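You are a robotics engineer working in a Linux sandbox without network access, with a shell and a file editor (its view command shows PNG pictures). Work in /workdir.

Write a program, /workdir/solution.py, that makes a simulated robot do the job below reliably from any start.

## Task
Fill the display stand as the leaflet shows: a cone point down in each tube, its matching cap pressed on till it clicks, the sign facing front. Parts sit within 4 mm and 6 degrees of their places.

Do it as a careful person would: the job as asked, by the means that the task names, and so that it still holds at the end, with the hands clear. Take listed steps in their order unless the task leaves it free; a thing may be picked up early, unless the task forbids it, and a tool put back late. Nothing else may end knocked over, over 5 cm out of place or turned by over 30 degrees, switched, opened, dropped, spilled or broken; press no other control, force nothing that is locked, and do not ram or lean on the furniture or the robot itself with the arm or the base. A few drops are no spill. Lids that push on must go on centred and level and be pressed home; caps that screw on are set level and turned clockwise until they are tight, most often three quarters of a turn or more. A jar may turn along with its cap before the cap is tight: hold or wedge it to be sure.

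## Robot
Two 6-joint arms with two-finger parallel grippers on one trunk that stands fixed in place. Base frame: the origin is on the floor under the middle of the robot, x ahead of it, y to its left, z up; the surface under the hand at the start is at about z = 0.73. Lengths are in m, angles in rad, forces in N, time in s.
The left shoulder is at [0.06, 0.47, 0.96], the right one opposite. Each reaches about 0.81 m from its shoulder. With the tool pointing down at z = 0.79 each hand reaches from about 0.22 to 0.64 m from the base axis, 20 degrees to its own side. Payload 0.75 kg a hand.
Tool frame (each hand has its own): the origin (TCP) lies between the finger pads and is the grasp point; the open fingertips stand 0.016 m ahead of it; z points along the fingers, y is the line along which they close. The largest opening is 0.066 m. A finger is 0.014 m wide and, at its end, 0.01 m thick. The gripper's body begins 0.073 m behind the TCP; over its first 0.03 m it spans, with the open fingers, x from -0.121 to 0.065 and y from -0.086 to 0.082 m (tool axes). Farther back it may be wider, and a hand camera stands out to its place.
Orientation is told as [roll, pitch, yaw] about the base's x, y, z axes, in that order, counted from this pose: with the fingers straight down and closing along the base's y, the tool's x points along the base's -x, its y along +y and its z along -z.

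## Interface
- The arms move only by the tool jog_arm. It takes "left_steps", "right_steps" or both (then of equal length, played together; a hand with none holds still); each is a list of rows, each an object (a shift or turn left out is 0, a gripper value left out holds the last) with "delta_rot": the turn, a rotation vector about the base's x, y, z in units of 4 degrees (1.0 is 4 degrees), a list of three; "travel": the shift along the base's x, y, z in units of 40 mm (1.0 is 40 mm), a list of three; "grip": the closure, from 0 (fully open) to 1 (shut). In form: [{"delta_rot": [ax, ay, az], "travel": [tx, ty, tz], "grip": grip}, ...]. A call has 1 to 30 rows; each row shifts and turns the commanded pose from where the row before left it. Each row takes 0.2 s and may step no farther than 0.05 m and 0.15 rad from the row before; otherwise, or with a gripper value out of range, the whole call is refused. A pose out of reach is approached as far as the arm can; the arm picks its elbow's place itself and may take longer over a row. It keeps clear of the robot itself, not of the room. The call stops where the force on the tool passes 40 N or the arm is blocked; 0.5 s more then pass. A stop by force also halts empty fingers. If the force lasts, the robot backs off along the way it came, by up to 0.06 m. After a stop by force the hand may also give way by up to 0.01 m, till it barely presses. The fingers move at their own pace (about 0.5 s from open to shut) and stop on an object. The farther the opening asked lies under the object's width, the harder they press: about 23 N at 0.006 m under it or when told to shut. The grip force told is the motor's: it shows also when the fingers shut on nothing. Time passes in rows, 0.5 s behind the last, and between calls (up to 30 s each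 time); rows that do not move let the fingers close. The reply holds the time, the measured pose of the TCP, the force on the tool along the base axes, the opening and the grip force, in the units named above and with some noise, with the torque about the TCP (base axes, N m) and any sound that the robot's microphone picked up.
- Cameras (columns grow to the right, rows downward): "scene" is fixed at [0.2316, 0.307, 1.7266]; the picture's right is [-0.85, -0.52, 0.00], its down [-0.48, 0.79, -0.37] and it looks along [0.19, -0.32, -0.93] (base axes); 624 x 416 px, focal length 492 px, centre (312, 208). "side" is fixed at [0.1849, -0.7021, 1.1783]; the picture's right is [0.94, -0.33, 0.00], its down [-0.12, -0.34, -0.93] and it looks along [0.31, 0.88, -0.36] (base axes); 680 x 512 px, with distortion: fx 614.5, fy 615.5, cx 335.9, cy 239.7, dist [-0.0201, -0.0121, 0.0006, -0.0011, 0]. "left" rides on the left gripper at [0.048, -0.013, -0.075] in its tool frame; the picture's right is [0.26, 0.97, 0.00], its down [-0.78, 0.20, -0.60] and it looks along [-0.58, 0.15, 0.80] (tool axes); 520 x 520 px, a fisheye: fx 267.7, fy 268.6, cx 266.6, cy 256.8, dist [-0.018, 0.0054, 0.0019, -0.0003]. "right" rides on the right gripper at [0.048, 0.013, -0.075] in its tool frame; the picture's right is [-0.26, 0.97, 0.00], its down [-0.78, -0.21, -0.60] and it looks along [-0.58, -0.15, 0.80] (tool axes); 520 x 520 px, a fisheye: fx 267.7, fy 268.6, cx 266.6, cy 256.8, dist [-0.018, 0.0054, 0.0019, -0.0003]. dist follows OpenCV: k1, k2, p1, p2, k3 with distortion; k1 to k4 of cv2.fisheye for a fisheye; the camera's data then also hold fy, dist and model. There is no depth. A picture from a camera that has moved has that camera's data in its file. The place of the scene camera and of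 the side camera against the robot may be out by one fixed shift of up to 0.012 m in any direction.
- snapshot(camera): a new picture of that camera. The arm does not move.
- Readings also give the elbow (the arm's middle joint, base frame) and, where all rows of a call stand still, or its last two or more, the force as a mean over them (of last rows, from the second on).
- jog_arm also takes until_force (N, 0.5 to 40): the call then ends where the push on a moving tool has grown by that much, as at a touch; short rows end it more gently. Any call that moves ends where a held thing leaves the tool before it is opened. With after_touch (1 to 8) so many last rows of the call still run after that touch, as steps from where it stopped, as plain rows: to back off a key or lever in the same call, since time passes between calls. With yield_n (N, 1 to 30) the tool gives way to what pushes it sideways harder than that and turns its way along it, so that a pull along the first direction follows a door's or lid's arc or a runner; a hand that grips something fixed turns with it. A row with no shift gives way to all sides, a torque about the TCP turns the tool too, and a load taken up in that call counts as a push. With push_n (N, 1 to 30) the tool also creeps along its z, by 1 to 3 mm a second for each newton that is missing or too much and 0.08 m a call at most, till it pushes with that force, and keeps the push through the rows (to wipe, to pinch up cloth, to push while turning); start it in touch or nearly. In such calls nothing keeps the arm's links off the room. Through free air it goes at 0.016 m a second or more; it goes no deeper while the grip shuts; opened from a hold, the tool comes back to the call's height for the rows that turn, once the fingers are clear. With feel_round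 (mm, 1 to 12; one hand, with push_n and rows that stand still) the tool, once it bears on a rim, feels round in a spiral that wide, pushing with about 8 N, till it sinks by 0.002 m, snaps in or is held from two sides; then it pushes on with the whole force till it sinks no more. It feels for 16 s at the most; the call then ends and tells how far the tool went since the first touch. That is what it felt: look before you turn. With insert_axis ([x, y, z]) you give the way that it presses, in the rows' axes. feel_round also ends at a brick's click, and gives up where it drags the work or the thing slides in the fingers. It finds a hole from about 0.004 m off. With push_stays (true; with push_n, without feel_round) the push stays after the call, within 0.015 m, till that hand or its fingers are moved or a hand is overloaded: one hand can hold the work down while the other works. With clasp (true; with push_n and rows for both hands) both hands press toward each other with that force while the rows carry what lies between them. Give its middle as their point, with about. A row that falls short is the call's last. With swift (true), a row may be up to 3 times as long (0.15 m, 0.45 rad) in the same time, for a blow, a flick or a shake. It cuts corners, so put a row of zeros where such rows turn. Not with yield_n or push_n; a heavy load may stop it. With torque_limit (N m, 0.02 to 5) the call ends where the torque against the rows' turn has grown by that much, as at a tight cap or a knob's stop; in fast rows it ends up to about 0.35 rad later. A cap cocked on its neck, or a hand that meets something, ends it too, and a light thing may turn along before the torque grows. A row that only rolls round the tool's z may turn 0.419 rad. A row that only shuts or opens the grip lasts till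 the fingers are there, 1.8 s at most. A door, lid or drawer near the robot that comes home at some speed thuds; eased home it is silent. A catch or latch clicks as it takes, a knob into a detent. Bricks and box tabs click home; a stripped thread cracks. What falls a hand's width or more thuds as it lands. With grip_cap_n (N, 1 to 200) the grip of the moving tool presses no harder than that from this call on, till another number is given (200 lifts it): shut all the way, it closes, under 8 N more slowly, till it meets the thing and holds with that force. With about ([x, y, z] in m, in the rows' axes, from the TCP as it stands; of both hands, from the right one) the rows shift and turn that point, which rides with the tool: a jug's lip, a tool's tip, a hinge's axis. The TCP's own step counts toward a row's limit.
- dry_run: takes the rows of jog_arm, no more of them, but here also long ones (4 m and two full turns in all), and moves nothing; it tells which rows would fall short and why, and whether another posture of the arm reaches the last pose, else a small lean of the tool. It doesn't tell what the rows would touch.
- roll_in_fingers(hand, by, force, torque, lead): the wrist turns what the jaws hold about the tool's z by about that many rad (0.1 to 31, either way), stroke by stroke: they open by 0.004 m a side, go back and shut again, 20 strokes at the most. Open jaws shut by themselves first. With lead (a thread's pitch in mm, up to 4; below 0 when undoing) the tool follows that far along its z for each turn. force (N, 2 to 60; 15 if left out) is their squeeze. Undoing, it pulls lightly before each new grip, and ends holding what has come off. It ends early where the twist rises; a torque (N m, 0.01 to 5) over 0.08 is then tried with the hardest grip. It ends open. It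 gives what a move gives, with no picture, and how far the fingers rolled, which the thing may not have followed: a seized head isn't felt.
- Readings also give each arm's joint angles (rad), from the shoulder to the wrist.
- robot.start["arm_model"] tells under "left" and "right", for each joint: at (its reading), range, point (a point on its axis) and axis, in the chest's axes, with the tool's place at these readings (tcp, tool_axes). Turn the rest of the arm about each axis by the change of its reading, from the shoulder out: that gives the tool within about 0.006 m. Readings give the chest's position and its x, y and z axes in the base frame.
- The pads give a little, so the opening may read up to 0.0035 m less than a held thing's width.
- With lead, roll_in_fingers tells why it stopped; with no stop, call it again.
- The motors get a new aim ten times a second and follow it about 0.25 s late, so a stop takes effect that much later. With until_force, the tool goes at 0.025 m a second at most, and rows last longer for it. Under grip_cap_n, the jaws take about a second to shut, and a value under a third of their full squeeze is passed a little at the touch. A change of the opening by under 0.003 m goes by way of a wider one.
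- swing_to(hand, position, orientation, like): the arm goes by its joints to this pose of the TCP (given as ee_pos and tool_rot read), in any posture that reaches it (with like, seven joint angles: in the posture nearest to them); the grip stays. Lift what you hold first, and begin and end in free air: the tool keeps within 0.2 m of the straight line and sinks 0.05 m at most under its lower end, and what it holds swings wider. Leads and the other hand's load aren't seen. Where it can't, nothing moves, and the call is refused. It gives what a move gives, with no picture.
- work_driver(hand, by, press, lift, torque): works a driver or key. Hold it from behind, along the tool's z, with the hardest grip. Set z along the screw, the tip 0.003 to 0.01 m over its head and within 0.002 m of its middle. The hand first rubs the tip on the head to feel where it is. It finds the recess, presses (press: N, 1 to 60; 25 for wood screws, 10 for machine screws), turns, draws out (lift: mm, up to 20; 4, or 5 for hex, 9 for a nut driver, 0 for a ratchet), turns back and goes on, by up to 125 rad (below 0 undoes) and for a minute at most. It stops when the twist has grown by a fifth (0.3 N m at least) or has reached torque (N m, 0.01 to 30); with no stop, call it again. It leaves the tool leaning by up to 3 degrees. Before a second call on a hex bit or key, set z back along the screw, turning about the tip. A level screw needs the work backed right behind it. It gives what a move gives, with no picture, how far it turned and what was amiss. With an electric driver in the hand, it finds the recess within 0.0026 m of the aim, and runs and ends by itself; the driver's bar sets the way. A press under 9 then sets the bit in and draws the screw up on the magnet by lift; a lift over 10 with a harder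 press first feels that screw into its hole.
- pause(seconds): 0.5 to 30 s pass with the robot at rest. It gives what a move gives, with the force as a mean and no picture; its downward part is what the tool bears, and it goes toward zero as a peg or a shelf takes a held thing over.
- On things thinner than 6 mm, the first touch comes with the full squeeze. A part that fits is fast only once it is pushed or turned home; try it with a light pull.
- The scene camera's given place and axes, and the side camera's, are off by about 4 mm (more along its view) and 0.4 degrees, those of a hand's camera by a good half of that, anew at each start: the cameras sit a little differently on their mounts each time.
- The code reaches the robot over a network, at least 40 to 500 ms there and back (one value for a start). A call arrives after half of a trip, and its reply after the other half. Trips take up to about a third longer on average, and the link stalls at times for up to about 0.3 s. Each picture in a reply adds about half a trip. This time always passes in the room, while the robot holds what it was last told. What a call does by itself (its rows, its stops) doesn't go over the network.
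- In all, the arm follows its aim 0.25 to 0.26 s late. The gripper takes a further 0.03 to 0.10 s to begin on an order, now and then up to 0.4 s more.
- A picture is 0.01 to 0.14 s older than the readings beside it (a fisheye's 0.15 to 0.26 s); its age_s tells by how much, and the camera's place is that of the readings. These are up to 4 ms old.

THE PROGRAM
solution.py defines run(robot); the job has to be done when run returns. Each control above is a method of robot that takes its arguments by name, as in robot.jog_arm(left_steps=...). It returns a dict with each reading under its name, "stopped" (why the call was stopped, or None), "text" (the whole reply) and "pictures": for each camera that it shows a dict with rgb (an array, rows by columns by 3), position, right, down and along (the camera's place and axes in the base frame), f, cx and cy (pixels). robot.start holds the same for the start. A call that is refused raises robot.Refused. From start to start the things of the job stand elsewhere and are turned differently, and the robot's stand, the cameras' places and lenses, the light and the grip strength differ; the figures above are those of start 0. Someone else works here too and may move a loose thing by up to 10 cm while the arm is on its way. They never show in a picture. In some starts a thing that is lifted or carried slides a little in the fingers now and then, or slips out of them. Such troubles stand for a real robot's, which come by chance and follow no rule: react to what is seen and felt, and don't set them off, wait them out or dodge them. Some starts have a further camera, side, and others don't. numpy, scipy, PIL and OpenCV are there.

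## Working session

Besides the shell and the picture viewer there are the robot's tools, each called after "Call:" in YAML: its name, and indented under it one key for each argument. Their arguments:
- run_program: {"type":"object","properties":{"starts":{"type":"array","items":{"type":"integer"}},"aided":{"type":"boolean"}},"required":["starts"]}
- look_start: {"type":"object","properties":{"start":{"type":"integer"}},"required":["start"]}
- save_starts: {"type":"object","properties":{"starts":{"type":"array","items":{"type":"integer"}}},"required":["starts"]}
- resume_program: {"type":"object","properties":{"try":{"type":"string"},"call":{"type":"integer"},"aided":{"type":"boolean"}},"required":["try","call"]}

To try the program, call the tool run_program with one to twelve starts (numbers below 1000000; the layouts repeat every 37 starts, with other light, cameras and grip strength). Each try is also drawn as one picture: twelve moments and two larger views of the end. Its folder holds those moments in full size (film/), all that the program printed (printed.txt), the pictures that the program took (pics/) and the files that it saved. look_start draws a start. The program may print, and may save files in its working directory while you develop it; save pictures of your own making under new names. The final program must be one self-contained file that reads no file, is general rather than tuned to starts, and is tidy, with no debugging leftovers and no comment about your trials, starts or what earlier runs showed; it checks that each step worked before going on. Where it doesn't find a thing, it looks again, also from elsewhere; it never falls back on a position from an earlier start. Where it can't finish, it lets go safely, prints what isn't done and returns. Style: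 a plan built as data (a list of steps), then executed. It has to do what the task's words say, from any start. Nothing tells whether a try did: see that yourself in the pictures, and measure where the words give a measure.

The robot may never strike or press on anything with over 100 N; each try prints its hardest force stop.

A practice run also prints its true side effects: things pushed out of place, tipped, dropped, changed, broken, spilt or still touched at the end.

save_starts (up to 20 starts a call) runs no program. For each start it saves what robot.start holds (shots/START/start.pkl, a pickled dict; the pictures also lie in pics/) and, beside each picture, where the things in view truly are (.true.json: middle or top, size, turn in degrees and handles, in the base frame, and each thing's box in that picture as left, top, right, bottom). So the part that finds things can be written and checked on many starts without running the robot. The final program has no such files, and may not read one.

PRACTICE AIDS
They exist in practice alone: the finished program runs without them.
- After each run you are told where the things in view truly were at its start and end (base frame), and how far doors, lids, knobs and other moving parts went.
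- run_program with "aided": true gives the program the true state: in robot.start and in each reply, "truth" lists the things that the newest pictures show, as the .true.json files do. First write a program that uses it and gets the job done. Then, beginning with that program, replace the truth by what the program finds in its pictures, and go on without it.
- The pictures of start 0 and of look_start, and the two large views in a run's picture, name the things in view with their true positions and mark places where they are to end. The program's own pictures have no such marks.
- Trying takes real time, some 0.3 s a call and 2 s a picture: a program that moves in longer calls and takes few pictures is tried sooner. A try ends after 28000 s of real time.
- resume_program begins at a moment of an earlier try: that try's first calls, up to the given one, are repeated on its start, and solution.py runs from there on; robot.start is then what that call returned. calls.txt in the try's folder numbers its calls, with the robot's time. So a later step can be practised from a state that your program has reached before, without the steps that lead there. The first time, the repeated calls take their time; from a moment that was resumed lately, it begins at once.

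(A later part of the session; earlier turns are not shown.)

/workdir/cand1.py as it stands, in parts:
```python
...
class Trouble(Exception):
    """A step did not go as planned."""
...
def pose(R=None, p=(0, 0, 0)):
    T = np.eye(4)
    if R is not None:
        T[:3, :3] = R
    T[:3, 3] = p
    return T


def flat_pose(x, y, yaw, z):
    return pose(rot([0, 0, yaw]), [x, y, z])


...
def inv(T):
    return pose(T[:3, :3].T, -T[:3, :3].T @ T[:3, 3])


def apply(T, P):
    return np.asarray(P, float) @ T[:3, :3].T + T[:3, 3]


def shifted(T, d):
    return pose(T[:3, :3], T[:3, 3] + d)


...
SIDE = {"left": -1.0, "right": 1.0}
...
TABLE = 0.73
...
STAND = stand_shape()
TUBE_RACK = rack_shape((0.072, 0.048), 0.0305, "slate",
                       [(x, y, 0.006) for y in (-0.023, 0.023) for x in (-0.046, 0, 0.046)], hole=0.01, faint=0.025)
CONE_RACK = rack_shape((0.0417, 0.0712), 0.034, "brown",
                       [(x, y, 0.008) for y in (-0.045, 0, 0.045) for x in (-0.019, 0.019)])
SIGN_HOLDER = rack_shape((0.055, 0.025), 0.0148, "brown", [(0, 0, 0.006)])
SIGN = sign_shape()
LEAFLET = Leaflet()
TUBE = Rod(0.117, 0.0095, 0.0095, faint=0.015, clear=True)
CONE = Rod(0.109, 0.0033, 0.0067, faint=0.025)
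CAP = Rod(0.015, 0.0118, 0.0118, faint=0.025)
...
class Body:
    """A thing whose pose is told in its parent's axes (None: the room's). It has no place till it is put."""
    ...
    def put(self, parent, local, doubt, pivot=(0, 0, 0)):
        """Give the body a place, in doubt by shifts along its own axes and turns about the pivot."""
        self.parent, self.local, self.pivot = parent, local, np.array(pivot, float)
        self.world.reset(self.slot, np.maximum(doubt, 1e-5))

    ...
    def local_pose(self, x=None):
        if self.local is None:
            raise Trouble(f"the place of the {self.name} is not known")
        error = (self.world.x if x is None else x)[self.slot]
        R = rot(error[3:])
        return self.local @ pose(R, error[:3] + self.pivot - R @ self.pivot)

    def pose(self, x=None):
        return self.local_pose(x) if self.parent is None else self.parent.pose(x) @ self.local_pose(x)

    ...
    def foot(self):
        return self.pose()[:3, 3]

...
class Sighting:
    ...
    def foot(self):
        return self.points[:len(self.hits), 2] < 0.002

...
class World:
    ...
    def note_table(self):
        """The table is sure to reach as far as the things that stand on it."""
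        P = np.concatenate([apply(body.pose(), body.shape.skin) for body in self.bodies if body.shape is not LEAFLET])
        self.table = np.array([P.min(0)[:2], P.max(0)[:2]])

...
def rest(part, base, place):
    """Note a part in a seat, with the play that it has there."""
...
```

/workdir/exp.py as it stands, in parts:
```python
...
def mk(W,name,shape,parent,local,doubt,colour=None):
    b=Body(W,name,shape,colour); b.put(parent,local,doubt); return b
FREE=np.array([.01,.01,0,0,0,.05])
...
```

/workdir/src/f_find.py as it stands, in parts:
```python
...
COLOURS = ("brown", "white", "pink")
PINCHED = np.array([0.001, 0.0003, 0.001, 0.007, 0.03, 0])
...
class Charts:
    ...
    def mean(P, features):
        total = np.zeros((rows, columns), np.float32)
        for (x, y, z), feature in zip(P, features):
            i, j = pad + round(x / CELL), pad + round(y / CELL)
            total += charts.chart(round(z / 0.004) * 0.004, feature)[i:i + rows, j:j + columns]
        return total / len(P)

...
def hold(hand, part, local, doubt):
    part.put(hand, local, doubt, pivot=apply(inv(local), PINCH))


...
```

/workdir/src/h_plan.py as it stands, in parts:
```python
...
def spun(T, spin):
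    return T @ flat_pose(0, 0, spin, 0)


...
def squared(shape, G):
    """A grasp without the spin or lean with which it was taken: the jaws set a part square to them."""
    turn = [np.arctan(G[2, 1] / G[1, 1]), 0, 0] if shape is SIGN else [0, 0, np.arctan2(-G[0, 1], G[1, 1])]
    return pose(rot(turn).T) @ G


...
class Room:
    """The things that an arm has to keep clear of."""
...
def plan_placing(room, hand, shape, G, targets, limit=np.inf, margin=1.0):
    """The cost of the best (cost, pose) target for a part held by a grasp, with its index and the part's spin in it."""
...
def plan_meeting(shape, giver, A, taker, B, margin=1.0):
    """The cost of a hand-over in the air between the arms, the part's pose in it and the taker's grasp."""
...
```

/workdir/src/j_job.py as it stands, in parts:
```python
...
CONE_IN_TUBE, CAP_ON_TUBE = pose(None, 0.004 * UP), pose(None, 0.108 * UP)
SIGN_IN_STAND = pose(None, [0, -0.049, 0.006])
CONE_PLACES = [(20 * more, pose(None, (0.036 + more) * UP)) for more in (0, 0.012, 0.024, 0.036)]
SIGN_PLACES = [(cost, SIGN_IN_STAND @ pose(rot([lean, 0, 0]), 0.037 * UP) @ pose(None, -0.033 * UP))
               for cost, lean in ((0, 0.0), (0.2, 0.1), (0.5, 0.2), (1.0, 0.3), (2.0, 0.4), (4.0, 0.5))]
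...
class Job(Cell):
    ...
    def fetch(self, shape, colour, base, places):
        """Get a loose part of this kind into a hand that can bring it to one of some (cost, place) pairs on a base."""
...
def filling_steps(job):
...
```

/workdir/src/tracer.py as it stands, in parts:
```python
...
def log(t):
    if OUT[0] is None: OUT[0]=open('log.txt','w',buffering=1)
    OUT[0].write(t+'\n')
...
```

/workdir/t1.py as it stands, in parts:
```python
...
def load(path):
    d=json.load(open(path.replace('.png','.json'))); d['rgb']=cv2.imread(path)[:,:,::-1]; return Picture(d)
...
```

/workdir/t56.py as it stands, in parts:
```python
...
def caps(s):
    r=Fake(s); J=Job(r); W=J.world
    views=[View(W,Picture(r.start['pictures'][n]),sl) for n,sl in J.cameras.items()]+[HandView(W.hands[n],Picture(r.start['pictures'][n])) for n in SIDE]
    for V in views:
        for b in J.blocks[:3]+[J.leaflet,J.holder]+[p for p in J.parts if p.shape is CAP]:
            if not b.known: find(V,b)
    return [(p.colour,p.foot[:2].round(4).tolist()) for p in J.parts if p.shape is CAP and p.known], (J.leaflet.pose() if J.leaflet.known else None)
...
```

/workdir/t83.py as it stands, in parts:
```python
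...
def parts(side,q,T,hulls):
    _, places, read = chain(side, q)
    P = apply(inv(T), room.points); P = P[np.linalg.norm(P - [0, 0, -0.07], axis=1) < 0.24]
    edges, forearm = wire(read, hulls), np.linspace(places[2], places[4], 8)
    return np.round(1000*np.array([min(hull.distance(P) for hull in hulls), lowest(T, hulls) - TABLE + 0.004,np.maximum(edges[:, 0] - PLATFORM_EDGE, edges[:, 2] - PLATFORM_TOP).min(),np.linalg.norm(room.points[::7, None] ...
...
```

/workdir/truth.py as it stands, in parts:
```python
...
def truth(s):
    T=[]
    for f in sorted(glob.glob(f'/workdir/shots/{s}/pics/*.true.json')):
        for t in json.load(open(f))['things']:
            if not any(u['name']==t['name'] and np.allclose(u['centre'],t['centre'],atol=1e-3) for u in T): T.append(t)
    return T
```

```bash
cd /workdir; cat src/h_plan.py
```

```text
from g_arm import *  # DEV

# ---------------------------------------------------------------- planning

PLATFORM_EDGE, PLATFORM_TOP = 0.18, 0.857
SAFE_LOW = np.array([-2.0, -1.7, -1.05, -2.7, 0.2, -2.98])
SAFE_HIGH = np.array([2.0, 1.17, 1.48, 2.7, 2.16, 2.98])
SPARE = np.array([0.0, 0.06, 0.16, 0.1, 0.08, 0.12])
ALL_WAYS = unit([way for way in itertools.product((-1, 0, 1), repeat=3) if any(way)])
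SPINS = np.radians(np.arange(-180, 180, 12))
TILTS = np.radians(np.arange(-60, 85, 5))
SIGN_PLAY = [(0.1, 0, 0), (-0.1, 0, 0)]
MEETING_POINT = np.array([0.38, 0.0, 1.02])


@dataclass(frozen=True)
class Grip:
    """How a kind of part is held: the pinch's depth under its top, the jaws' force and their openings."""
    depth: float
    force: float
    to_take: float
    to_let_go: float


GRIPS = {TUBE: Grip(0.014, 20, 0.033, 0.033), CONE: Grip(0.010, 6, 0.028, 0.028),
         CAP: Grip(0.002, 200, 0.038, 0.038), SIGN: Grip(0.006, 200, 0.02, 0.012)}


def grasp(shape, spin, tilt, aside=0.0, lower=0.0):
    """A tool pose, in a part's axes, that pinches it."""
    R = tool_axes(spin, tilt)
    return pose(R, np.array([aside, 0, shape.height - GRIPS[shape].depth - lower]) - R @ PINCH)


def tilt_cost(tilt):
    """The camera sees a held part's foot best when the fingers tilt a little away from it."""
    return 1.5 * (tilt - 0.25) ** 2 + (1.0 if tilt < -0.01 else 0.0)


@lru_cache
def grasps(shape, spare=False):
    """(cost, grasp) pairs for a kind of part, the best first; spare ones only serve to hand it over."""
    if shape is SIGN:
        ways = [(tilt_cost(tilt) / 3, grasp(SIGN, spin, tilt, aside))
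                for tilt in TILTS[6:-2] for spin in (0, np.pi) for aside in (-0.038, 0, 0.038)]
    else:
        ways = [(tilt_cost(tilt) + (shape is CAP) * 3 * tilt ** 2, grasp(shape, 0, tilt)) for tilt in TILTS]
    if spare and shape is SIGN:
        ways += [(1.0, grasp(SIGN, spin, np.pi, aside, lower=0.03)) for spin in (0, np.pi) for aside in (-0.038, 0.038)]
    if spare and shape in (TUBE, CONE):
        ways += [(1.0, grasp(shape, 0, tilt, lower=0.05)) for tilt in np.radians(np.arange(50, 140, 10))]
    if spare and shape is CONE:
        ways += [(1.5, backed(grasp(CONE, 0, tilt, lower=0.04), 0.005)) for tilt in np.radians([70, 90, 110])]
    return sorted(ways, key=first)


def spun(T, spin):
    return T @ flat_pose(0, 0, spin, 0)


def spins(shape, T):
    """The turns about its own axis that leave a part at T the same, with the jaws closing level."""
    return (0.0,) if shape is SIGN else SPINS if T[2, 2] > 0.9 else (0.0, np.pi)


def squared(shape, G):
    """A grasp without the spin or lean with which it was taken: the jaws set a part square to them."""
    turn = [np.arctan(G[2, 1] / G[1, 1]), 0, 0] if shape is SIGN else [0, 0, np.arctan2(-G[0, 1], G[1, 1])]
    return pose(rot(turn).T) @ G


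def backed(T, distance):
    return T @ pose(None, -distance * UP)


class Hull:
    """A convex piece, grown by a padding."""

    def __init__(self, corners, padding=0.0):
        hull = ConvexHull(corners)
        self.corners, self.padding = corners[hull.vertices], padding
        self.normals = np.r_[np.unique(hull.equations[:, :3].round(2), axis=0), ALL_WAYS]
        self.reach = (self.corners @ self.normals.T).max(0) + padding
        self.wire = np.concatenate([np.linspace(corners[a], corners[b], 6) for a, b, _ in hull.simplices])

    def distance(self, P):
        near = P[np.all((P > self.corners.min(0) - 0.04) & (P < self.corners.max(0) + 0.04), 1)]
        return (near @ self.normals.T - self.reach).max(1).min(initial=0.04)


@lru_cache
def hand_solid(opening):
    """The hand's hulls; those away from the fingertips are less well known."""
    return [Hull(corners, padding) for corners, padding in zip(hand_hulls(opening), [0, 0, 0.002, 0.002] + [0.004] * 5)]


def loaded(shape, local):
    """The hulls of a hand with a part in it."""
    return hand_solid(round(shape.width(inv(local)), 3)) + [Hull(apply(local, shape.skin))]


def wire(T, hulls):
    return apply(T, np.concatenate([hull.wire for hull in hulls]))


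def lowest(T, hulls):
    return min(apply(T, hull.corners)[:, 2].min() - hull.padding for hull in hulls)


class Room:
    """The things that an arm has to keep clear of."""

    def __init__(self, world, but=(), more=np.zeros((0, 3))):
        bodies = [b for b in world.bodies if not isinstance(b.parent, Hand)]
        self.hands, self.table = list(world.hands.values()), world.table
        self.points = np.concatenate([more] + [apply(b.pose(), b.shape.skin) for b in bodies if b not in but])
        self.ceiling = max([TABLE + 0.125] + [b.top[2] for b in bodies if b.shape is not LEAFLET]) + 0.014

    def raised(self, T, hulls):
        """A tool pose lifted till the hulls can pass over everything, and drawn away from the robot's platform."""
        return shifted(T, np.maximum([PLATFORM_EDGE + 0.03 - T[0, 3], 0, self.ceiling - lowest(T, hulls)], 0))

    def free_spots(self):
        """(cost, pose) pairs for places on the table that are clear of everything, those between the arms first."""
        spots = lattice(np.maximum(self.table[0] + 0.02, (0.24, -0.4)), self.table[1] - 0.02, TABLE, 0.035)
        spots = spots[cKDTree(self.points[:, :2]).query(spots[:, :2])[0] > 0.05]
        return sorted(((5 * np.hypot(x - 0.3, 2 * y), pose(None, (x, y, z))) for x, y, z in spots), key=first)

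    def clearance(self, side, q, T, hulls):
        _, places, read = chain(side, q)
        P = apply(inv(T), self.points)
        P = P[np.linalg.norm(P - [0, 0, -0.07], axis=1) < 0.24]
        edges, forearm = wire(read, hulls), np.linspace(places[2], places[4], 8)
        return min(min(hull.distance(P) for hull in hulls), lowest(T, hulls) - TABLE + 0.004,
                   np.maximum(edges[:, 0] - PLATFORM_EDGE, edges[:, 2] - PLATFORM_TOP).min(),
                   np.linalg.norm(self.points[::7, None] - forearm, axis=-1).min(initial=1.0) - 0.045)

    def squeeze_cost(self, hand, T, hulls, least):
        room = self.clearance(hand.side, rough_joints(hand, T), T, hulls)
        return np.inf if room < least else 3 * max(1 - (room - least) / 0.008, 0) ** 2

    def cheapest(self, hand, poses, hulls, load, limit, margin=1.0):
        """The cost and index of the best of some tool poses, from which the hand must also be able to rise with a load."""
        costs = [posture_cost(hand, T, margin) for T in poses]
        best = limit, None
        for k in np.argsort(costs):
            if costs[k] >= best[0]:
                break
            cost = max(costs[k], posture_cost(hand, self.raised(poses[k], load), margin))
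            if cost < best[0]:
                cost += self.squeeze_cost(hand, poses[k], hulls, least=0.003 * margin)
            if cost < best[0]:
                best = cost, k
        return best if best[1] is not None else (np.inf, None)


def rough_joints(hand, T):
    if np.linalg.norm(T[:3, 3] - HAND_LENGTH * T[:3, 2] - SHOULDER[hand.side]) > 0.6:
        return None
    q = inverse(hand.side, T)
    return None if q is None else q - hand.world.x[hand.offsets]


def posture_cost(hand, T, margin=1.0):
    """Low where the wrist is untwisted and well bent and the elbow is not stretched; plans keep a margin to spare."""
    q = rough_joints(hand, T)
    if q is None or np.any(q < SAFE_LOW + margin * SPARE) or np.any(q > SAFE_HIGH - margin * SPARE):
        return np.inf
    return 0.2 * q[3] ** 2 + 0.1 * q[5] ** 2 + 6 * max(0.65 - q[4], 0) ** 2 + 5 * max(-0.55 - q[2], 0) ** 2


def plan_taking(room, hand, shape, T, G, limit=np.inf):
    """The cost of taking a part that has the pose T by a grasp, and that grasp in its best spin or lean."""
    best = np.inf, None
    for extra, turns in ((0, np.outer(spins(shape, T), UP)), (1.5, SIGN_PLAY if shape is SIGN else [])):
        options = [pose(rot(turn)) @ G for turn in turns]
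        cost, k = room.cheapest(hand, [T @ option for option in options], hand_solid(GRIPS[shape].to_take),
                                loaded(shape, inv(G)), min(limit, best[0]) - extra)
        if k is not None:
            best = cost + extra, options[k]
    return best


def taking_cost(room, shape, T):
    best = np.inf
    for (cost, G), hand in itertools.product(grasps(shape), room.hands):
        best = min(best, cost + plan_taking(room, hand, shape, T, G, best - cost)[0]) if cost < best else best
    return best


def plan_placing(room, hand, shape, G, targets, limit=np.inf, margin=1.0):
    """The cost of the best (cost, pose) target for a part held by a grasp, with its index and the part's spin in it."""
    best = np.inf, None, None
    for index, (extra, target) in enumerate(targets):
        options = spins(shape, target)
        cost, k = room.cheapest(hand, [spun(target, spin) @ G for spin in options], hand_solid(GRIPS[shape].to_let_go),
                                loaded(shape, inv(G)), min(limit, best[0]) - extra, margin)
        if k is not None:
            best = cost + extra, index, options[k]
    return best


def plan_ends(room, shape, targets, limit=np.inf):
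    """Each (cost, hand, grasp, target's index) by which a part can be held at a target, the best first."""
    ends = [(cost, hand, G, plan_placing(room, hand, shape, G, targets, limit - cost))
            for (cost, G), hand in itertools.product(grasps(shape), room.hands)]
    return sorted(((cost + more, hand, G, index) for cost, hand, G, (more, index, _) in ends if index is not None), key=first)


def plan_move(room, shape, T, targets, limit=np.inf):
    """The cost of the best way for one hand to bring a part from the pose T to a target, and that way: [(hand, grasp)]."""
    best = np.inf, None
    for (cost, G), hand in itertools.product(grasps(shape), room.hands):
        if cost >= limit:
            break
        taking, taken = plan_taking(room, hand, shape, T, G, limit - cost)
        if taken is not None:
            cost += taking + plan_placing(room, hand, shape, G, targets, limit - cost - taking)[0]
            if cost < limit:
                limit, best = cost, (cost, [(hand, taken)])
    return best


def plan_carry(room, part, targets, limit=np.inf):
    """Like plan_move, for a part where it is, which may be in a hand."""
    if not isinstance(part.parent, Hand):
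        return plan_move(room, part.shape, part.pose(), targets, limit)
    G = inv(part.local_pose())
    return plan_placing(room, part.parent, part.shape, G, targets, limit, margin=0.0)[0], [(part.parent, G)]


def plan_staging(room, part, targets, limit=np.inf):
    """Like plan_carry, with a stop on the table for a new grasp: (None, the part's pose there)."""
    best = np.inf, None
    for _, spot in room.free_spots()[:12]:
        cost, there = plan_carry(room, part, [(2.0, spot)], limit)
        more, onward = plan_move(room, part.shape, spot, targets, limit - cost) if cost < limit else (np.inf, None)
        if cost + more < limit:
            limit, best = cost + more - 0.5, (cost + more, there + [(None, spot)] + onward)
    return best


def approach(hand, T):
    """The poses by which a hand comes to T in a hand-over; the first gives its camera a view from aside."""
    return [T @ pose(None, [0, SIDE[hand.side] * aside, -back]) for aside, back in ((0.05, 0.07), (0, 0.035), (0, 0))]


def hands_apart(shape, A, taker, B, margin):
    """Whether two hands keep clear of each other while one comes to a part by the grasp B and the other leaves A."""
    if np.linalg.norm(apply(A, PINCH) - apply(B, PINCH)) < 0.03 or A[:3, 2] @ B[:3, 2] > 0.65 - 0.05 * margin:
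        return False
    hulls = hand_solid(GRIPS[shape].to_take)
    for giving, taking in [(A, T) for T in approach(taker, B)[::-1]] + [(backed(A, back), B) for back in (0.035, 0.07)]:
        edges = wire(inv(giving) @ taking, hulls)
        if any(hull.distance(edges) < 0.005 + 0.004 * margin for hull in hulls):
            return False
    return True


def plan_meeting(shape, giver, A, taker, B, margin=1.0):
    """The cost of a hand-over in the air between the arms, the part's pose in it and the taker's grasp."""
    best = np.inf, None, None
    for spin in (0.0,) if shape is SIGN else np.arange(4) * np.pi / 2:
        G = flat_pose(0, 0, spin, 0) @ B
        if not hands_apart(shape, A, taker, G, margin):
            continue
        across = unit(A[:3, 2] - G[:3, 2]) * SIDE[giver.side]
        aside = unit(np.cross(across, [0.3, 0.5, 0.8]))
        axes, middle = np.array([aside, across, np.cross(aside, across)]), (apply(A, PINCH) + apply(G, PINCH)) / 2
        for turn in SPINS:
            R = rot([0, turn, 0]) @ axes
            T = pose(R, MEETING_POINT - R @ middle)
            cost = posture_cost(giver, T @ A, margin)
            if cost < best[0]:
                cost += posture_cost(taker, T @ G, margin) + 0.5 * (2 + T[2, :3] @ (A[:3, 2] + G[:3, 2]))
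            if cost < best[0] and (posture_cost(giver, backed(T @ A, 0.07), margin)
                                   + posture_cost(taker, approach(taker, T @ G)[0], margin) < np.inf):
                best = cost, T, G
    return best


def plan_relay(room, part, targets, limit=np.inf):
    """Like plan_carry, by up to three hand-overs."""
    shape = part.shape
    options = [(cost, hand, G) for cost, G in grasps(shape, True) for hand in room.hands]
    ends = [end[:3] for end in plan_ends(room, shape, targets, limit)]
    if isinstance(part.parent, Hand):
        routes = [(0.0, [(part.parent, inv(part.local_pose()))])]
    else:
        taken = [(cost, hand, *plan_taking(room, hand, shape, part.pose(), G)) for cost, hand, G in options]
        routes = [(cost + more, [(hand, G)]) for cost, hand, more, G in taken if G is not None]

    def handed_on(routes, takers):
        longer, routes = [], sorted(routes, key=first)
        for cost, hand, G in takers:
            for so_far, route in routes:
                giver, A = route[-1]
                more, _, B = plan_meeting(shape, giver, squared(shape, A), hand, G) if giver is not hand else [None] * 3
                if B is not None:
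                    longer.append((so_far + cost + more + 1, route + [(hand, B)]))
                    break
        return longer

    best = np.inf, None
    for handed in range(3):
        if not routes or not ends or (handed and best[0] < min(routes, key=first)[0] + ends[0][0] + 4):
            break
        routes = handed_on(routes, options) if handed else routes
        best = min([best] + handed_on(routes, ends), key=first)
    return best


def plan_view(room, hand, point, far, turn=0.0, tilt=0.0, subject=None):
    """A tool pose above everything, about this far from a point, from which the camera has it in view; or None."""
    toward, hulls = point - SHOULDER[hand.side], hand_solid(FULL_OPENING)
    best = np.inf, None
    for more, off in itertools.product(np.radians(np.arange(0, 70, 7)), (0, -0.35, 0.35, -0.7, 0.7)):
        R = tool_axes(np.arctan2(toward[1], toward[0]) + turn + off, tilt + more)
        T = room.raised(pose(R, point - R @ [0, 0, far]), hulls)
        cost = more + 2 * abs(off) + posture_cost(hand, T)
        if cost < best[0] and subject:
            cost += 6 * hand.world.hidden((T @ hand.lens())[:3, 3], apply(subject.pose(), subject.shape.skin), subject).mean()
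        if cost < best[0]:
            cost += room.squeeze_cost(hand, T, hulls, least=0.015)
        if cost < best[0]:
            best = cost, T
    return best[1]


def plan_route(room, arm, goal, hulls):
    """A joint path to a true tool pose that keeps the hulls over everything, or as high as they are at its ends."""
    hand = arm.hand
    floor = min(room.ceiling, lowest(hand.pose(), hulls), lowest(goal, hulls)) - 0.004
    for arch in (0.0, 0.04, 0.08, 0.14, 0.22, 0.32, 0.45):
        path = arm.arched_path(goal, arch)
        poses = [hand.pose(q=q) for q in path]
        if all(lowest(T, hulls) > floor and room.clearance(hand.side, q, T, hulls) > 0.004 for q, T in zip(path, poses)):
            return path
    raise Trouble("there is no clear way")
```

```bash
cd /workdir; for r in 020 021 022 023 024 025 026 027; do for d in runs/${r}_start*; do [ -f $d/printed.txt ] && grep -v '^done' $d/printed.txt | grep -v '^$' | cut -c1-150 | head -4 | sed "s|^|$(basename $d): |"; done; done; cat exp.py | head -80; cat t34.py
```

```text
020_start118: stand a tube in hole 6: the tube rack is not where it was
020_start118: press a white cap on tube 5: the arm fell short
020_start118: press a white cap on tube 5: the arm fell short
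020_start118: press a white cap on tube 5: the arm fell short
020_start121: press a pink cap on tube 6: the pink cap is not where it was
020_start121: press a pink cap on tube 6: the pink cap is not where it was
020_start121: press a pink cap on tube 6: the pink cap is not where it was
020_start121: press a pink cap on tube 6: the pink cap is not where it was
020_start124: stand a tube in hole 2: the tube has missed its hole
020_start124: stand a tube in hole 2: the tube has slid in the fingers
020_start124: press a brown cap on tube 4: the brown cap is not where it was
020_start124: press a brown cap on tube 4: the brown cap is not where it was
020_start125: stand a tube in hole 6: the tube has slid in the fingers
020_start125: press a pink cap on tube 6: the pink cap is not where it was
020_start129: stand a tube in hole 3: the tube has slid in the fingers
020_start131: press a white cap on tube 2: the white cap is not where it was
020_start132: stand a tube in hole 1: the tube has slid in the fingers
020_start132: stand a tube in hole 1: the tube is not seen in the other hand
020_start132: stand a tube in hole 1: the tube is not seen in the other hand
020_start132: stand a tube in hole 1: the jaws have missed the tube
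020_start134: stand a tube in hole 6: the tube has missed its hole
020_start134: stand a tube in hole 4: the tube catches on the rim
020_start134: stand a tube in hole 4: the tube is not in its place
020_start134: Traceback (most recent call last):
020_start145: press a brown cap on tube 1: the brown cap is not where it was
020_start145: press a brown cap on tube 1: the brown cap is not where it was
020_start145: stand the sign in its slot: the sign catches on the rim
020_start147: put a pink cone in tube 6: the stand is not where it was
020_start148: stand a tube in hole 6: the tube has missed its hole
020_start148: stand the sign in its slot: the sign won't stand upright
021_start132: stand a tube in hole 1: the tube catches on the rim
021_start134: stand a tube in hole 4: the tube catches on the rim
021_start134: stand a tube in hole 4: the tube catches on the rim
021_start134: stand a tube in hole 4: the tube catches on the rim
021_start134: stand a tube in hole 4: the tube catches on the rim
021_start150: stand a tube in hole 4: the tube rack is not where it was
021_start150: press a pink cap on tube 3: the pink cap is not where it was
021_start152: stand a tube in hole 5: the tube rack is not where it was
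021_start152: stand a tube in hole 5: the tube rack is not where it was
021_start152: stand a tube in hole 5: the tube rack is not where it was
021_start152: stand a tube in hole 5: the tube rack is not where it was
021_start159: press a pink cap on tube 3: the pink cap is not where it was
021_start159: press a pink cap on tube 3: the pink cap catches on the rim
022_start134: press a pink cap on tube 6: the pink cap is not where it was
022_start134: press a pink cap on tube 6: not found: pink cap
022_start134: press a pink cap on tube 6: not found: pink cap
022_start134: press a pink cap on tube 6: not found: pink cap
022_start152: tell the cones' colours: the cones' colours can't be told
022_start152: tell the cones' colours: the cones' colours can't be told
022_start152: tell the cones' colours: the cones' colours can't be told
022_start152: tell the cones' colours: the cones' colours can't be told
022_start165: stand a tube in hole 4: the tube catches on the rim
022_start170: put a brown cone in tube 4: the cone has missed its tube
022_start170: press a white cap on tube 5: the white cap is not where it was
022_start171: stand a tube in hole 6: the tube is not seen in the other hand
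022_start171: stand a tube in hole 6: the tube is not seen in the other hand
022_start171: stand a tube in hole 6: the tube is not seen in the other hand
022_start171: stand a tube in hole 6: the tube is not seen in the other hand
023_start100: cwd /workdir/runs/023_start100
023_start100: put back True
023_start100: put back True
023_start100: put back True
023_start101: cwd /workdir/runs/023_start101
023_start101: put back True
023_start101: put back True
023_start101: put back True
023_start102: cwd /workdir/runs/023_start102
023_start102: put back True
023_start102: put back True
023_start102: put back True
023_start103: cwd /workdir/runs/023_start103
023_start103: put back True
023_start103: put back True
023_start103: put back True
024_start100: tube: the tube has slipped out of the hand
024_start100: [] 6
024_start100: cone: the cone has slipped out of the hand
024_start100: dropped at [ 0.58 -0.23  0.73]
024_start101: tube: the tube has slipped out of the hand
024_start101: [] 6
024_start101: cone: the cone has slipped out of the hand
024_start101: dropped at [ 0.39 -0.21  0.73]
024_start102: tube: the tube has slipped out of the hand
024_start102: [] 6
024_start102: cone: the cone has slipped out of the hand
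024_start102: dropped at [ 0.52 -0.29  0.73]
024_start104: tube: the tube has slipped out of the hand
024_start104: [] 6
024_start104: cone: the cone has slipped out of the hand
024_start104: dropped at [ 0.35 -0.16  0.73]
025_start101: tube: the tube catches on the rim
025_start101: [] 6
025_start101: dropped at [ 0.39 -0.21  0.73]
025_start101: cone: the cone has slipped out of the hand
025_start104: [] 6
025_start104: dropped at [ 0.35 -0.16  0.73]
025_start104: cone: the cone has slipped out of the hand
025_start104: cone: the cone is not where it was
025_start105: [] 6
025_start105: dropped at [ 0.58 -0.12  0.73]
025_start105: cone: the cone has slipped out of the hand
025_start105: cone: no cone can be brought to its place
025_start106: [] 6
025_start106: dropped at [0.33 0.   0.73]
025_start106: cone: the cone has slipped out of the hand
025_start106: cone: no cone can be brought to its place
026_start203: stand the sign in its slot: no sign can be brought to its place
026_start203: stand the sign in its slot: no sign can be brought to its place
026_start203: stand the sign in its slot: no sign can be brought to its place
026_start203: stand the sign in its slot: no sign can be brought to its place
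027_start215: put a pink cone in tube 6: the cone has missed its tube
027_start245: press a pink cap on tube 3: the pink cap is not where it was
import sys; sys.path.insert(0,'/workdir'); sys.path.insert(0,'/workdir/src')
from dev import *
import tracer
from h_plan import *
from truth import truth
def layout(robot):
    T=robot.start['truth']; T=T['things'] if isinstance(T,dict) else T
    c=[t for t in T if 'sign' in t['name']][0]['centre']
    return min(range(37),key=lambda s:np.linalg.norm(np.array([t for t in truth(s) if 'sign' in t['name']][0]['centre'])-c))
def mk(W,name,shape,parent,local,doubt,colour=None):
    b=Body(W,name,shape,colour); b.put(parent,local,doubt); return b
FREE=np.array([.01,.01,0,0,0,.05])
def build(W,s):
    T=truth(s); B={}
    for name,key,shape in (('stand','stand',STAND),('tube rack','tube',TUBE_RACK),('cone rack','cone',CONE_RACK),('holder','sign',SIGN_HOLDER)):
        t=[t for t in T if key in t['name']]; B[name]=mk(W,name,shape,None,flat_pose(*np.mean([u['centre'][:2] for u in t],0),np.radians(t[0]['yaw']),TABLE),FREE*.3)
    B['tubes']=[mk(W,'tube',TUBE,B['tube rack'],pose(None,p),[.0004,.0004,1e-5,.006,.006,1e-5]) for p in TUBE_RACK.seats]
    B['cones']=[mk(W,'cone',CONE,B['cone rack'],pose(None,p),[.0004,.0004,1e-5,.01,.01,1e-5]) for p in CONE_RACK.seats]
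    B['sign']=mk(W,'sign',SIGN,B['holder'],pose(None,SIGN_HOLDER.seats[0]),[.001,.0004,1e-5,.01,1e-5,.005])
    B['caps']=[mk(W,'cap',CAP,None,flat_pose(*t['centre'][:2],0,TABLE),[.003,.003,1e-5,1e-5,1e-5,1e-5],t['name']) for t in T if 'cap' in t['name']]
    return B
from exp import *
import builtins; builtins.trace=lambda *a,**k:None
def sim(s):
    W=World(); B=build(W,s); S=B['stand']; H=list(W.hands.values()); o='%2d'%s; t0=time.time()
    def order(side): return sorted(range(6),key=lambda k:(k>=3,-np.linalg.norm(apply(S.pose(),STAND.seats[k])-SHOULDER[side])))
    def do(part,targets,but=()):
        c,h,G=plan_rod_grasp(H,part,targets,but)
        if h is None: return ' X'
        return ' %s%d/%.1f'%(h.side[0],round(np.degrees(np.arccos(-G[2,2]))),c)
    T={}
    for k,tube in zip(order('left'),sorted(B['tubes'],key=lambda b:np.linalg.norm(b.foot-SHOULDER['left']))):
        o+=do(tube,[(0,S.pose()@pose(None,STAND.seats[k]))]); tube.put(S,pose(None,STAND.seats[k]),np.zeros(6)); T[k]=tube
    o+=' |'; cones={0:B['cones'][0:2],1:B['cones'][2:4],2:B['cones'][4:6]}
    left={c:sorted(v,key=lambda b:np.linalg.norm(b.foot-SHOULDER['right'])) for c,v in zip(sorted(range(3),key=lambda c:-cones[c][0].foot[0]),[cones[c] for c in (0,1,2)])}
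    far=sorted(range(3),key=lambda c:-cones[c][0].foot[0]); bycol={0:cones[far[0]],2:cones[far[1]],1:cones[far[2]]}
    for k in order('right'):
        cone=min(bycol[k%3],key=lambda b:np.linalg.norm(b.foot-SHOULDER['right'])); bycol[k%3].remove(cone)
        o+=do(cone,[(20*u,T[k].pose()@pose(None,[0,0,.036+u])) for u in (0,.012,.024,.036)]); cone.lose()
    o+=' |'
    for n,k in enumerate(order('left')):
        cap=B['caps'][n%len(B['caps'])]
        o+=do(cap,[(0,T[k].pose()@pose(None,[0,0,.108]))],(T[k],)); mk(W,'cap',CAP,T[k],pose(None,[0,0,.108]),np.zeros(6))
    return o+' %.0fs'%(time.time()-t0)
if __name__=='__main__':
    from multiprocessing import Pool
    for o in Pool(2).imap(sim,eval(sys.argv[1])): print(o.replace('/0.','/.'))
```

```bash
cd /workdir; cat truth.py; cat > t85.py <<'E'
from exp import *
from j_job import *
import builtins,pickle,time,sys
builtins.trace=lambda *a,**k:None
CAPS=pickle.load(open('caps.pkl','rb'))
print(type(CAPS), len(CAPS), CAPS[0] if not isinstance(CAPS,dict) else list(CAPS.items())[0])
E
python t85.py; cat src/e_world.py | sed -n 1,140p
```

```text
import json,glob,numpy as np
def truth(s):
    T=[]
    for f in sorted(glob.glob(f'/workdir/shots/{s}/pics/*.true.json')):
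        for t in json.load(open(f))['things']:
            if not any(u['name']==t['name'] and np.allclose(u['centre'],t['centre'],atol=1e-3) for u in T): T.append(t)
    return T
<class 'list'> 37 ([('brown', [0.4199, 0.204]), ('white', [0.388, 0.3187]), ('pink', [0.5496, 0.2002]), ('brown', [0.4851, 0.1599]), ('white', [0.472, 0.3731]), ('pink', [0.3542, 0.2054])], array([[ 0.0371,  0.9993, -0.    ,  0.7079],
       [-0.9993,  0.0371,  0.    , -0.1524],
       [ 0.    ,  0.    ,  1.    ,  0.73  ],
       [ 0.    ,  0.    ,  0.    ,  1.    ]]))
from d_shapes import *  # DEV

# ------------------------------------------------------ what is known of the room
#
# One Gaussian state holds the errors of both arms' readings and of every body's place.
# Each outline that is fitted to a picture narrows it.


class Body:
    """A thing whose pose is told in its parent's axes (None: the room's). It has no place till it is put."""

    def __init__(self, world, name, shape, colour=None):
        self.world, self.name, self.shape, self.colour = world, name, shape, colour
        self.slot = world.allot(np.ones(6))
        self.parent = self.local = self.pivot = None
        self.home, self.last_seen, self.not_at = None, None, []
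        world.things.append(self)

    def put(self, parent, local, doubt, pivot=(0, 0, 0)):
        """Give the body a place, in doubt by shifts along its own axes and turns about the pivot."""
        self.parent, self.local, self.pivot = parent, local, np.array(pivot, float)
        self.world.reset(self.slot, np.maximum(doubt, 1e-5))

    def lose(self):
        if self.known:
            self.last_seen = self.pose()
        self.parent = self.local = None

    def miss(self):
        """Give up a place that has proved wrong."""
        self.not_at.append((self.foot + self.top) / 2)
        self.lose()

    @property
    def known(self):
        return self.local is not None and (not isinstance(self.parent, Body) or self.parent.known)

    def local_pose(self, x=None):
        if self.local is None:
            raise Trouble(f"the place of the {self.name} is not known")
        error = (self.world.x if x is None else x)[self.slot]
        R = rot(error[3:])
        return self.local @ pose(R, error[:3] + self.pivot - R @ self.pivot)

    def pose(self, x=None):
        return self.local_pose(x) if self.parent is None else self.parent.pose(x) @ self.local_pose(x)

    def slots(self):
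        return self.slot if self.parent is None else np.r_[self.slot, self.parent.slots()]

    @property
    def foot(self):
        return self.pose()[:3, 3]

    @property
    def top(self):
        return apply(self.pose(), self.shape.height * UP)


class Hand:
    """Where a tool and its camera truly are, given the joints' readings."""

    def __init__(self, world, side):
        self.world, self.side = world, side
        self.offsets = world.allot([0.012, 0.015, 0.015, 0.05, 0.05, 0.05])
        self.sag = world.allot([0.002] * 4)
        self.base = world.allot([0.002, 0.002, 0.003, 0.008, 0.008, 0.001])
        self.mount = world.allot([0.002] * 3 + [0.003] * 3)
        self.stray_doubt = np.array([0.0006] * 3 + [0.002] * 3)
        self.stray = world.allot(self.stray_doubt)
        self.q, self.torques, self.opening, self.seen_at = np.zeros(6), np.zeros(6), FULL_OPENING, np.eye(4)

    def read(self, q):
        self.q, self.torques = q, weight_torques(self.side, q)

    def pose(self, x=None, q=None):
        x = self.world.x if x is None else x
        q, torques = (self.q, self.torques) if q is None else (q, weight_torques(self.side, q))
        q = q + x[self.offsets]
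        q[1:5] += x[self.sag] * torques[1:5]
        T = shifted(forward(self.side, q), -SHOULDER[self.side])
        T = shifted(pose(rot(x[self.base][3:]), x[self.base][:3]) @ T, SHOULDER[self.side])
        return nudged(T, x[self.stray])

    def slots(self):
        return np.r_[self.offsets, self.sag, self.base, self.stray]

    def balls(self):
        """The centres and radii of balls that roughly cover the arm."""
        places = chain(self.side, self.q)[1]
        links = np.concatenate([np.linspace(places[1], places[2], 9), np.linspace(places[2], places[4], 9)])
        return np.r_[links, apply(self.pose(), HAND_BALLS[:, :3])], np.r_[[0.045] * 18, HAND_BALLS[:, 3]]

    def lens(self, x=None):
        return nudged(CAMERA_MOUNT[self.side], (self.world.x if x is None else x)[self.mount])

    def joints_for(self, T, near=None):
        """The readings at which the tool truly has this pose; None where it is out of reach."""
        q = inverse(self.side, T, near)
        for _ in range(3):
            if q is not None:
                q = inverse(self.side, T @ inv(self.pose(q=q)) @ forward(self.side, q), near)
        return q

    def wander(self):
        """What the model leaves unexplained holds only near the pose at which it was seen."""
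        T = forward(self.side, self.q)
        way = gap(self.seen_at, T)
        kept = 0.97 * np.exp(-np.linalg.norm(way[:3]) / 0.15 - np.linalg.norm(way[3:]) / 0.8)
        self.world.fade(self.stray, kept, self.stray_doubt)
        self.seen_at = T


class View:
    """A picture from a camera that is fixed in the room, whose place is in doubt by the state's slot."""

    is_fixed = True

    def __init__(self, world, picture, slot):
        self.world, self.picture, self.slot = world, picture, slot
        self.mask = np.zeros((picture.height, picture.width), np.uint8)
        self.mask_arms(world.hands.values())

    def camera(self, x=None):
        return nudged(self.picture.T, (self.world.x if x is None else x)[self.slot])

    def slots(self):
        return self.slot

    def mask_arms(self, hands):
        back = inv(self.camera())
        for hand in hands:
            centres, radii = hand.balls()
            centres = apply(back, centres)
            for centre, radius, px in zip(centres, radii, self.picture.pixels(centres)):
                if centre[2] > 0.02:
                    size = self.picture.focal[0] * radius / np.linalg.norm(centre)
                    cv2.circle(self.mask, (int(px[0]), int(px[1])), int(size) + 2, 1, -1)

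    def clear(self, P):
```

```bash
cd /workdir; cat > t85.py <<'E'
"""Plan-only run of the whole job on jittered layouts, with random joint offsets."""
from exp import *
from j_job import *
import builtins,pickle,time,sys
builtins.trace=lambda *a,**k:None
CAPS=pickle.load(open('caps.pkl','rb'))
def apart(a,b,d):
    return cKDTree(apply(a.pose(),a.shape.skin)[:,:2]).query(apply(b.pose(),b.shape.skin)[:,:2])[0].min()>d and np.linalg.norm(a.foot-b.foot)>0.04+0.03*(a.shape is not CAP and b.shape is not CAP)
class Fake(Job):
    def __init__(self,s,seed,shove):
        W=self.world=World(); r=np.random.default_rng(seed*100+s); T=truth(s); self.placed={}; self.log=[]
        self.arms={side:type('A',(),dict(side=side,hand=W.hands[side]))() for side in SIDE}
        self.blocks=[]
        for name,key,shape in (('stand','stand',STAND),('cone rack','cone',CONE_RACK),('tube rack','tube',TUBE_RACK),('holder','sign',SIGN_HOLDER)):
            t=[t for t in T if key in t['name']]; self.blocks.append(mk(W,name,shape,None,flat_pose(*np.mean([u['centre'][:2] for u in t],0),np.radians(t[0]['yaw']),TABLE),FREE*.3))
        self.stand,self.cone_rack,self.tube_rack,self.holder=self.blocks
        self.leaflet=mk(W,'leaflet',LEAFLET,None,CAPS[s][1],FREE*.3)
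        self.parts=[mk(W,c+' cap',CAP,None,flat_pose(*p,0,TABLE),[.003,.003,0,0,0,0],c) for c,p in CAPS[s][0]]
        for rack,name,shape in ((self.tube_rack,'tube',TUBE),(self.cone_rack,'cone',CONE),(self.holder,'sign',SIGN)):
            for seat in rack.shape.seats:
                b=Body(W,name,shape); self.parts.append(b); rest(b,rack,pose(None,seat))
                if shape is CONE: b.colour=min((t for t in T if 'cone' in t['name']),key=lambda t:np.linalg.norm(t['centre'][:2]-b.foot[:2]))['name'].split()[0]
        self.sign=self.parts[-1]; self.colours=['brown','white','pink']*2
        W.note_table(); self.what=''
        loose=self.blocks+self.parts[:6]
        if shove:
            b=loose[r.integers(shove)]; old=b.local
            for _ in range(200):
                a=r.uniform(0,7); d=r.uniform(.03,.1); b.local=shifted(spun(old,r.uniform(-.3,.3)),[d*np.cos(a),d*np.sin(a),0])
                P=apply(b.pose(),b.shape.skin)
                if P[:,0].min()>0.2 and all(apart(b,o,0.015) for o in loose+[self.leaflet] if o is not b): self.what=f'{b.name} {old[:2,3].round(2)}->{b.foot[:2].round(2)}'; break
            else: b.local=old
        for h in W.hands.values():
            for sl in (h.offsets,h.base): W.x[sl]=r.normal(size=len(sl))*np.sqrt(np.diag(W.P)[sl])
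    def seek(self,*a,**k): pass
    def take(self,arm,part,G): hold(arm.hand,part,inv(squared(part.shape,G)),PINCHED)
    def hand_over(self,taker,part,G):
        _,T,G=plan_meeting(part.shape,part.parent,inv(part.local_pose()),taker.hand,G,margin=0.0)
        if G is None: raise Trouble('meet')
        self.log.append('H'); self.take(taker,part,G)
    def set_down(self,part,spots):
        _,index,spin=plan_placing(Room(self.world),part.parent,part.shape,inv(part.local_pose()),spots,margin=0.0)
        if index is None: raise Trouble('setdown')
        self.log.append('S'); part.put(None,spun(spots[index][1],spin),[0.003,0.003,0,0,0,0])
    def install(self,shape,seat):
        tube=self.placed.get((TUBE,seat))
        colour,base,places,end={TUBE:(None,self.stand,[(0,pose(None,STAND.seats[seat]))],pose(None,STAND.seats[seat])),CONE:(self.colours[seat],tube,CONE_PLACES,CONE_IN_TUBE),CAP:(self.colours[seat],tube,[(0,CAP_ON_TUBE)],CAP_ON_TUBE),SIGN:(None,self.stand,SIGN_PLACES,SIGN_IN_STAND)}[shape]
        part=self.fetch(shape,colour,base,places)
        rest(part,base,end); self.placed[shape,seat]=part
    def sort_cones(self): pass
    def read_sign(self): pass
def job(a):
    t=time.time(); J=Fake(*a); bad=None
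    for st in filling_steps(J):
        try: st.action(*st.args)
        except Trouble as e: bad=f'{st.label}: {e}'; break
    return a,bad,''.join(J.log),J.what,round(time.time()-t)
if __name__=='__main__':
    from multiprocessing import Pool
    n=f=0
    for o in Pool(2).imap_unordered(job,eval(sys.argv[1])):
        n+=1; f+=bool(o[1])
        if o[1] or len(sys.argv)>2: print(o,flush=True)
    print(f,'of',n,'fail')
E
export OMP_NUM_THREADS=1 OPENBLAS_NUM_THREADS=1; time python t85.py "[(s,1,0) for s in (0,12,18,23)]" v
```

```text
((12, 1, 0), None, '', '', 21)
((0, 1, 0), None, 'H', '', 31)
((18, 1, 0), 'press a white cap on tube 5: no white cap can be brought to its place', 'S', '', 29)
((23, 1, 0), None, 'HS', '', 74)
1 of 4 fail
real	1m46.220s
user	2m23.646s
sys	0m0.539s
```

```bash
cd /workdir; export OMP_NUM_THREADS=1 OPENBLAS_NUM_THREADS=1; (python t85.py "[(s,k,0) for k in (2,3) for s in range(37)]+[(18,k,0) for k in range(4,12)]+[(23,k,0) for k in range(4,8)]" > m1.txt 2>&1; python t85.py "[(s,k,10) for k in (4,5) for s in range(37)]" > m2.txt 2>&1; echo finished; cat m1.txt m2.txt)
```

```text
finished
multiprocessing.pool.RemoteTraceback: 
"""
Traceback (most recent call last):
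  File "/workdir/t85.py", line 55, in job
    try: st.action(*st.args)
         ~~~~~~~~~^^^^^^^^^^
  File "/workdir/t85.py", line 48, in install
    part=self.fetch(shape,colour,base,places)
  File "/workdir/src/j_job.py", line 85, in fetch
    raise Trouble(f"no {loose[0].name} can be brought to its place")
                        ~~~~~^^^
IndexError: list index out of range
"""

The above exception was the direct cause of the following exception:

Traceback (most recent call last):
  File "/workdir/t85.py", line 61, in <module>
    for o in Pool(2).imap_unordered(job,eval(sys.argv[1])):
             ~~~~~~~~~~~~~~~~~~~~~~^^^^^^^^^^^^^^^^^^^^^^^
IndexError: list index out of range
multiprocessing.pool.RemoteTraceback: 
"""
Traceback (most recent call last):
  File "/workdir/t85.py", line 55, in job
    try: st.action(*st.args)
         ~~~~~~~~~^^^^^^^^^^
  File "/workdir/t85.py", line 48, in install
    part=self.fetch(shape,colour,base,places)
  File "/workdir/src/j_job.py", line 85, in fetch
    raise Trouble(f"no {loose[0].name} can be brought to its place")
                        ~~~~~^^^
IndexError: list index out of range
"""

The above exception was the direct cause of the following exception:

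Traceback (most recent call last):
  File "/workdir/t85.py", line 61, in <module>
    for o in Pool(2).imap_unordered(job,eval(sys.argv[1])):
             ~~~~~~~~~~~~~~~~~~~~~~^^^^^^^^^^^^^^^^^^^^^^^
IndexError: list index out of range
```

```bash
cd /workdir; export OMP_NUM_THREADS=1 OPENBLAS_NUM_THREADS=1; python - <<'E'
from t85 import *
for s in range(37):
    J=Fake(s,1,0); caps=[p.colour for p in J.parts if p.shape is CAP]; cones=[p.colour for p in J.parts if p.shape is CONE]
    if any(caps.count(c)!=2 or cones.count(c)!=2 for c in COLOURS): print(s,caps,cones)
E
```

```text
10 ['brown', 'white', 'pink', 'brown', 'pink'] ['white', 'white', 'pink', 'pink', 'brown', 'brown']
```

```bash
cd /workdir; export OMP_NUM_THREADS=1 OPENBLAS_NUM_THREADS=1; (python t85.py "[(s,k,0) for k in (2,3) for s in range(37) if s!=10]+[(18,k,0) for k in range(4,12)]+[(23,k,0) for k in range(4,8)]" > m1.txt 2>&1; python t85.py "[(s,k,10) for k in (4,5) for s in range(37) if s!=10]" > m2.txt 2>&1; echo finished; cat m1.txt m2.txt)
```

```text
Still running in the background as job /tmp/bash_jobs.1000/ed85172f8da8 (pid 2818).
```

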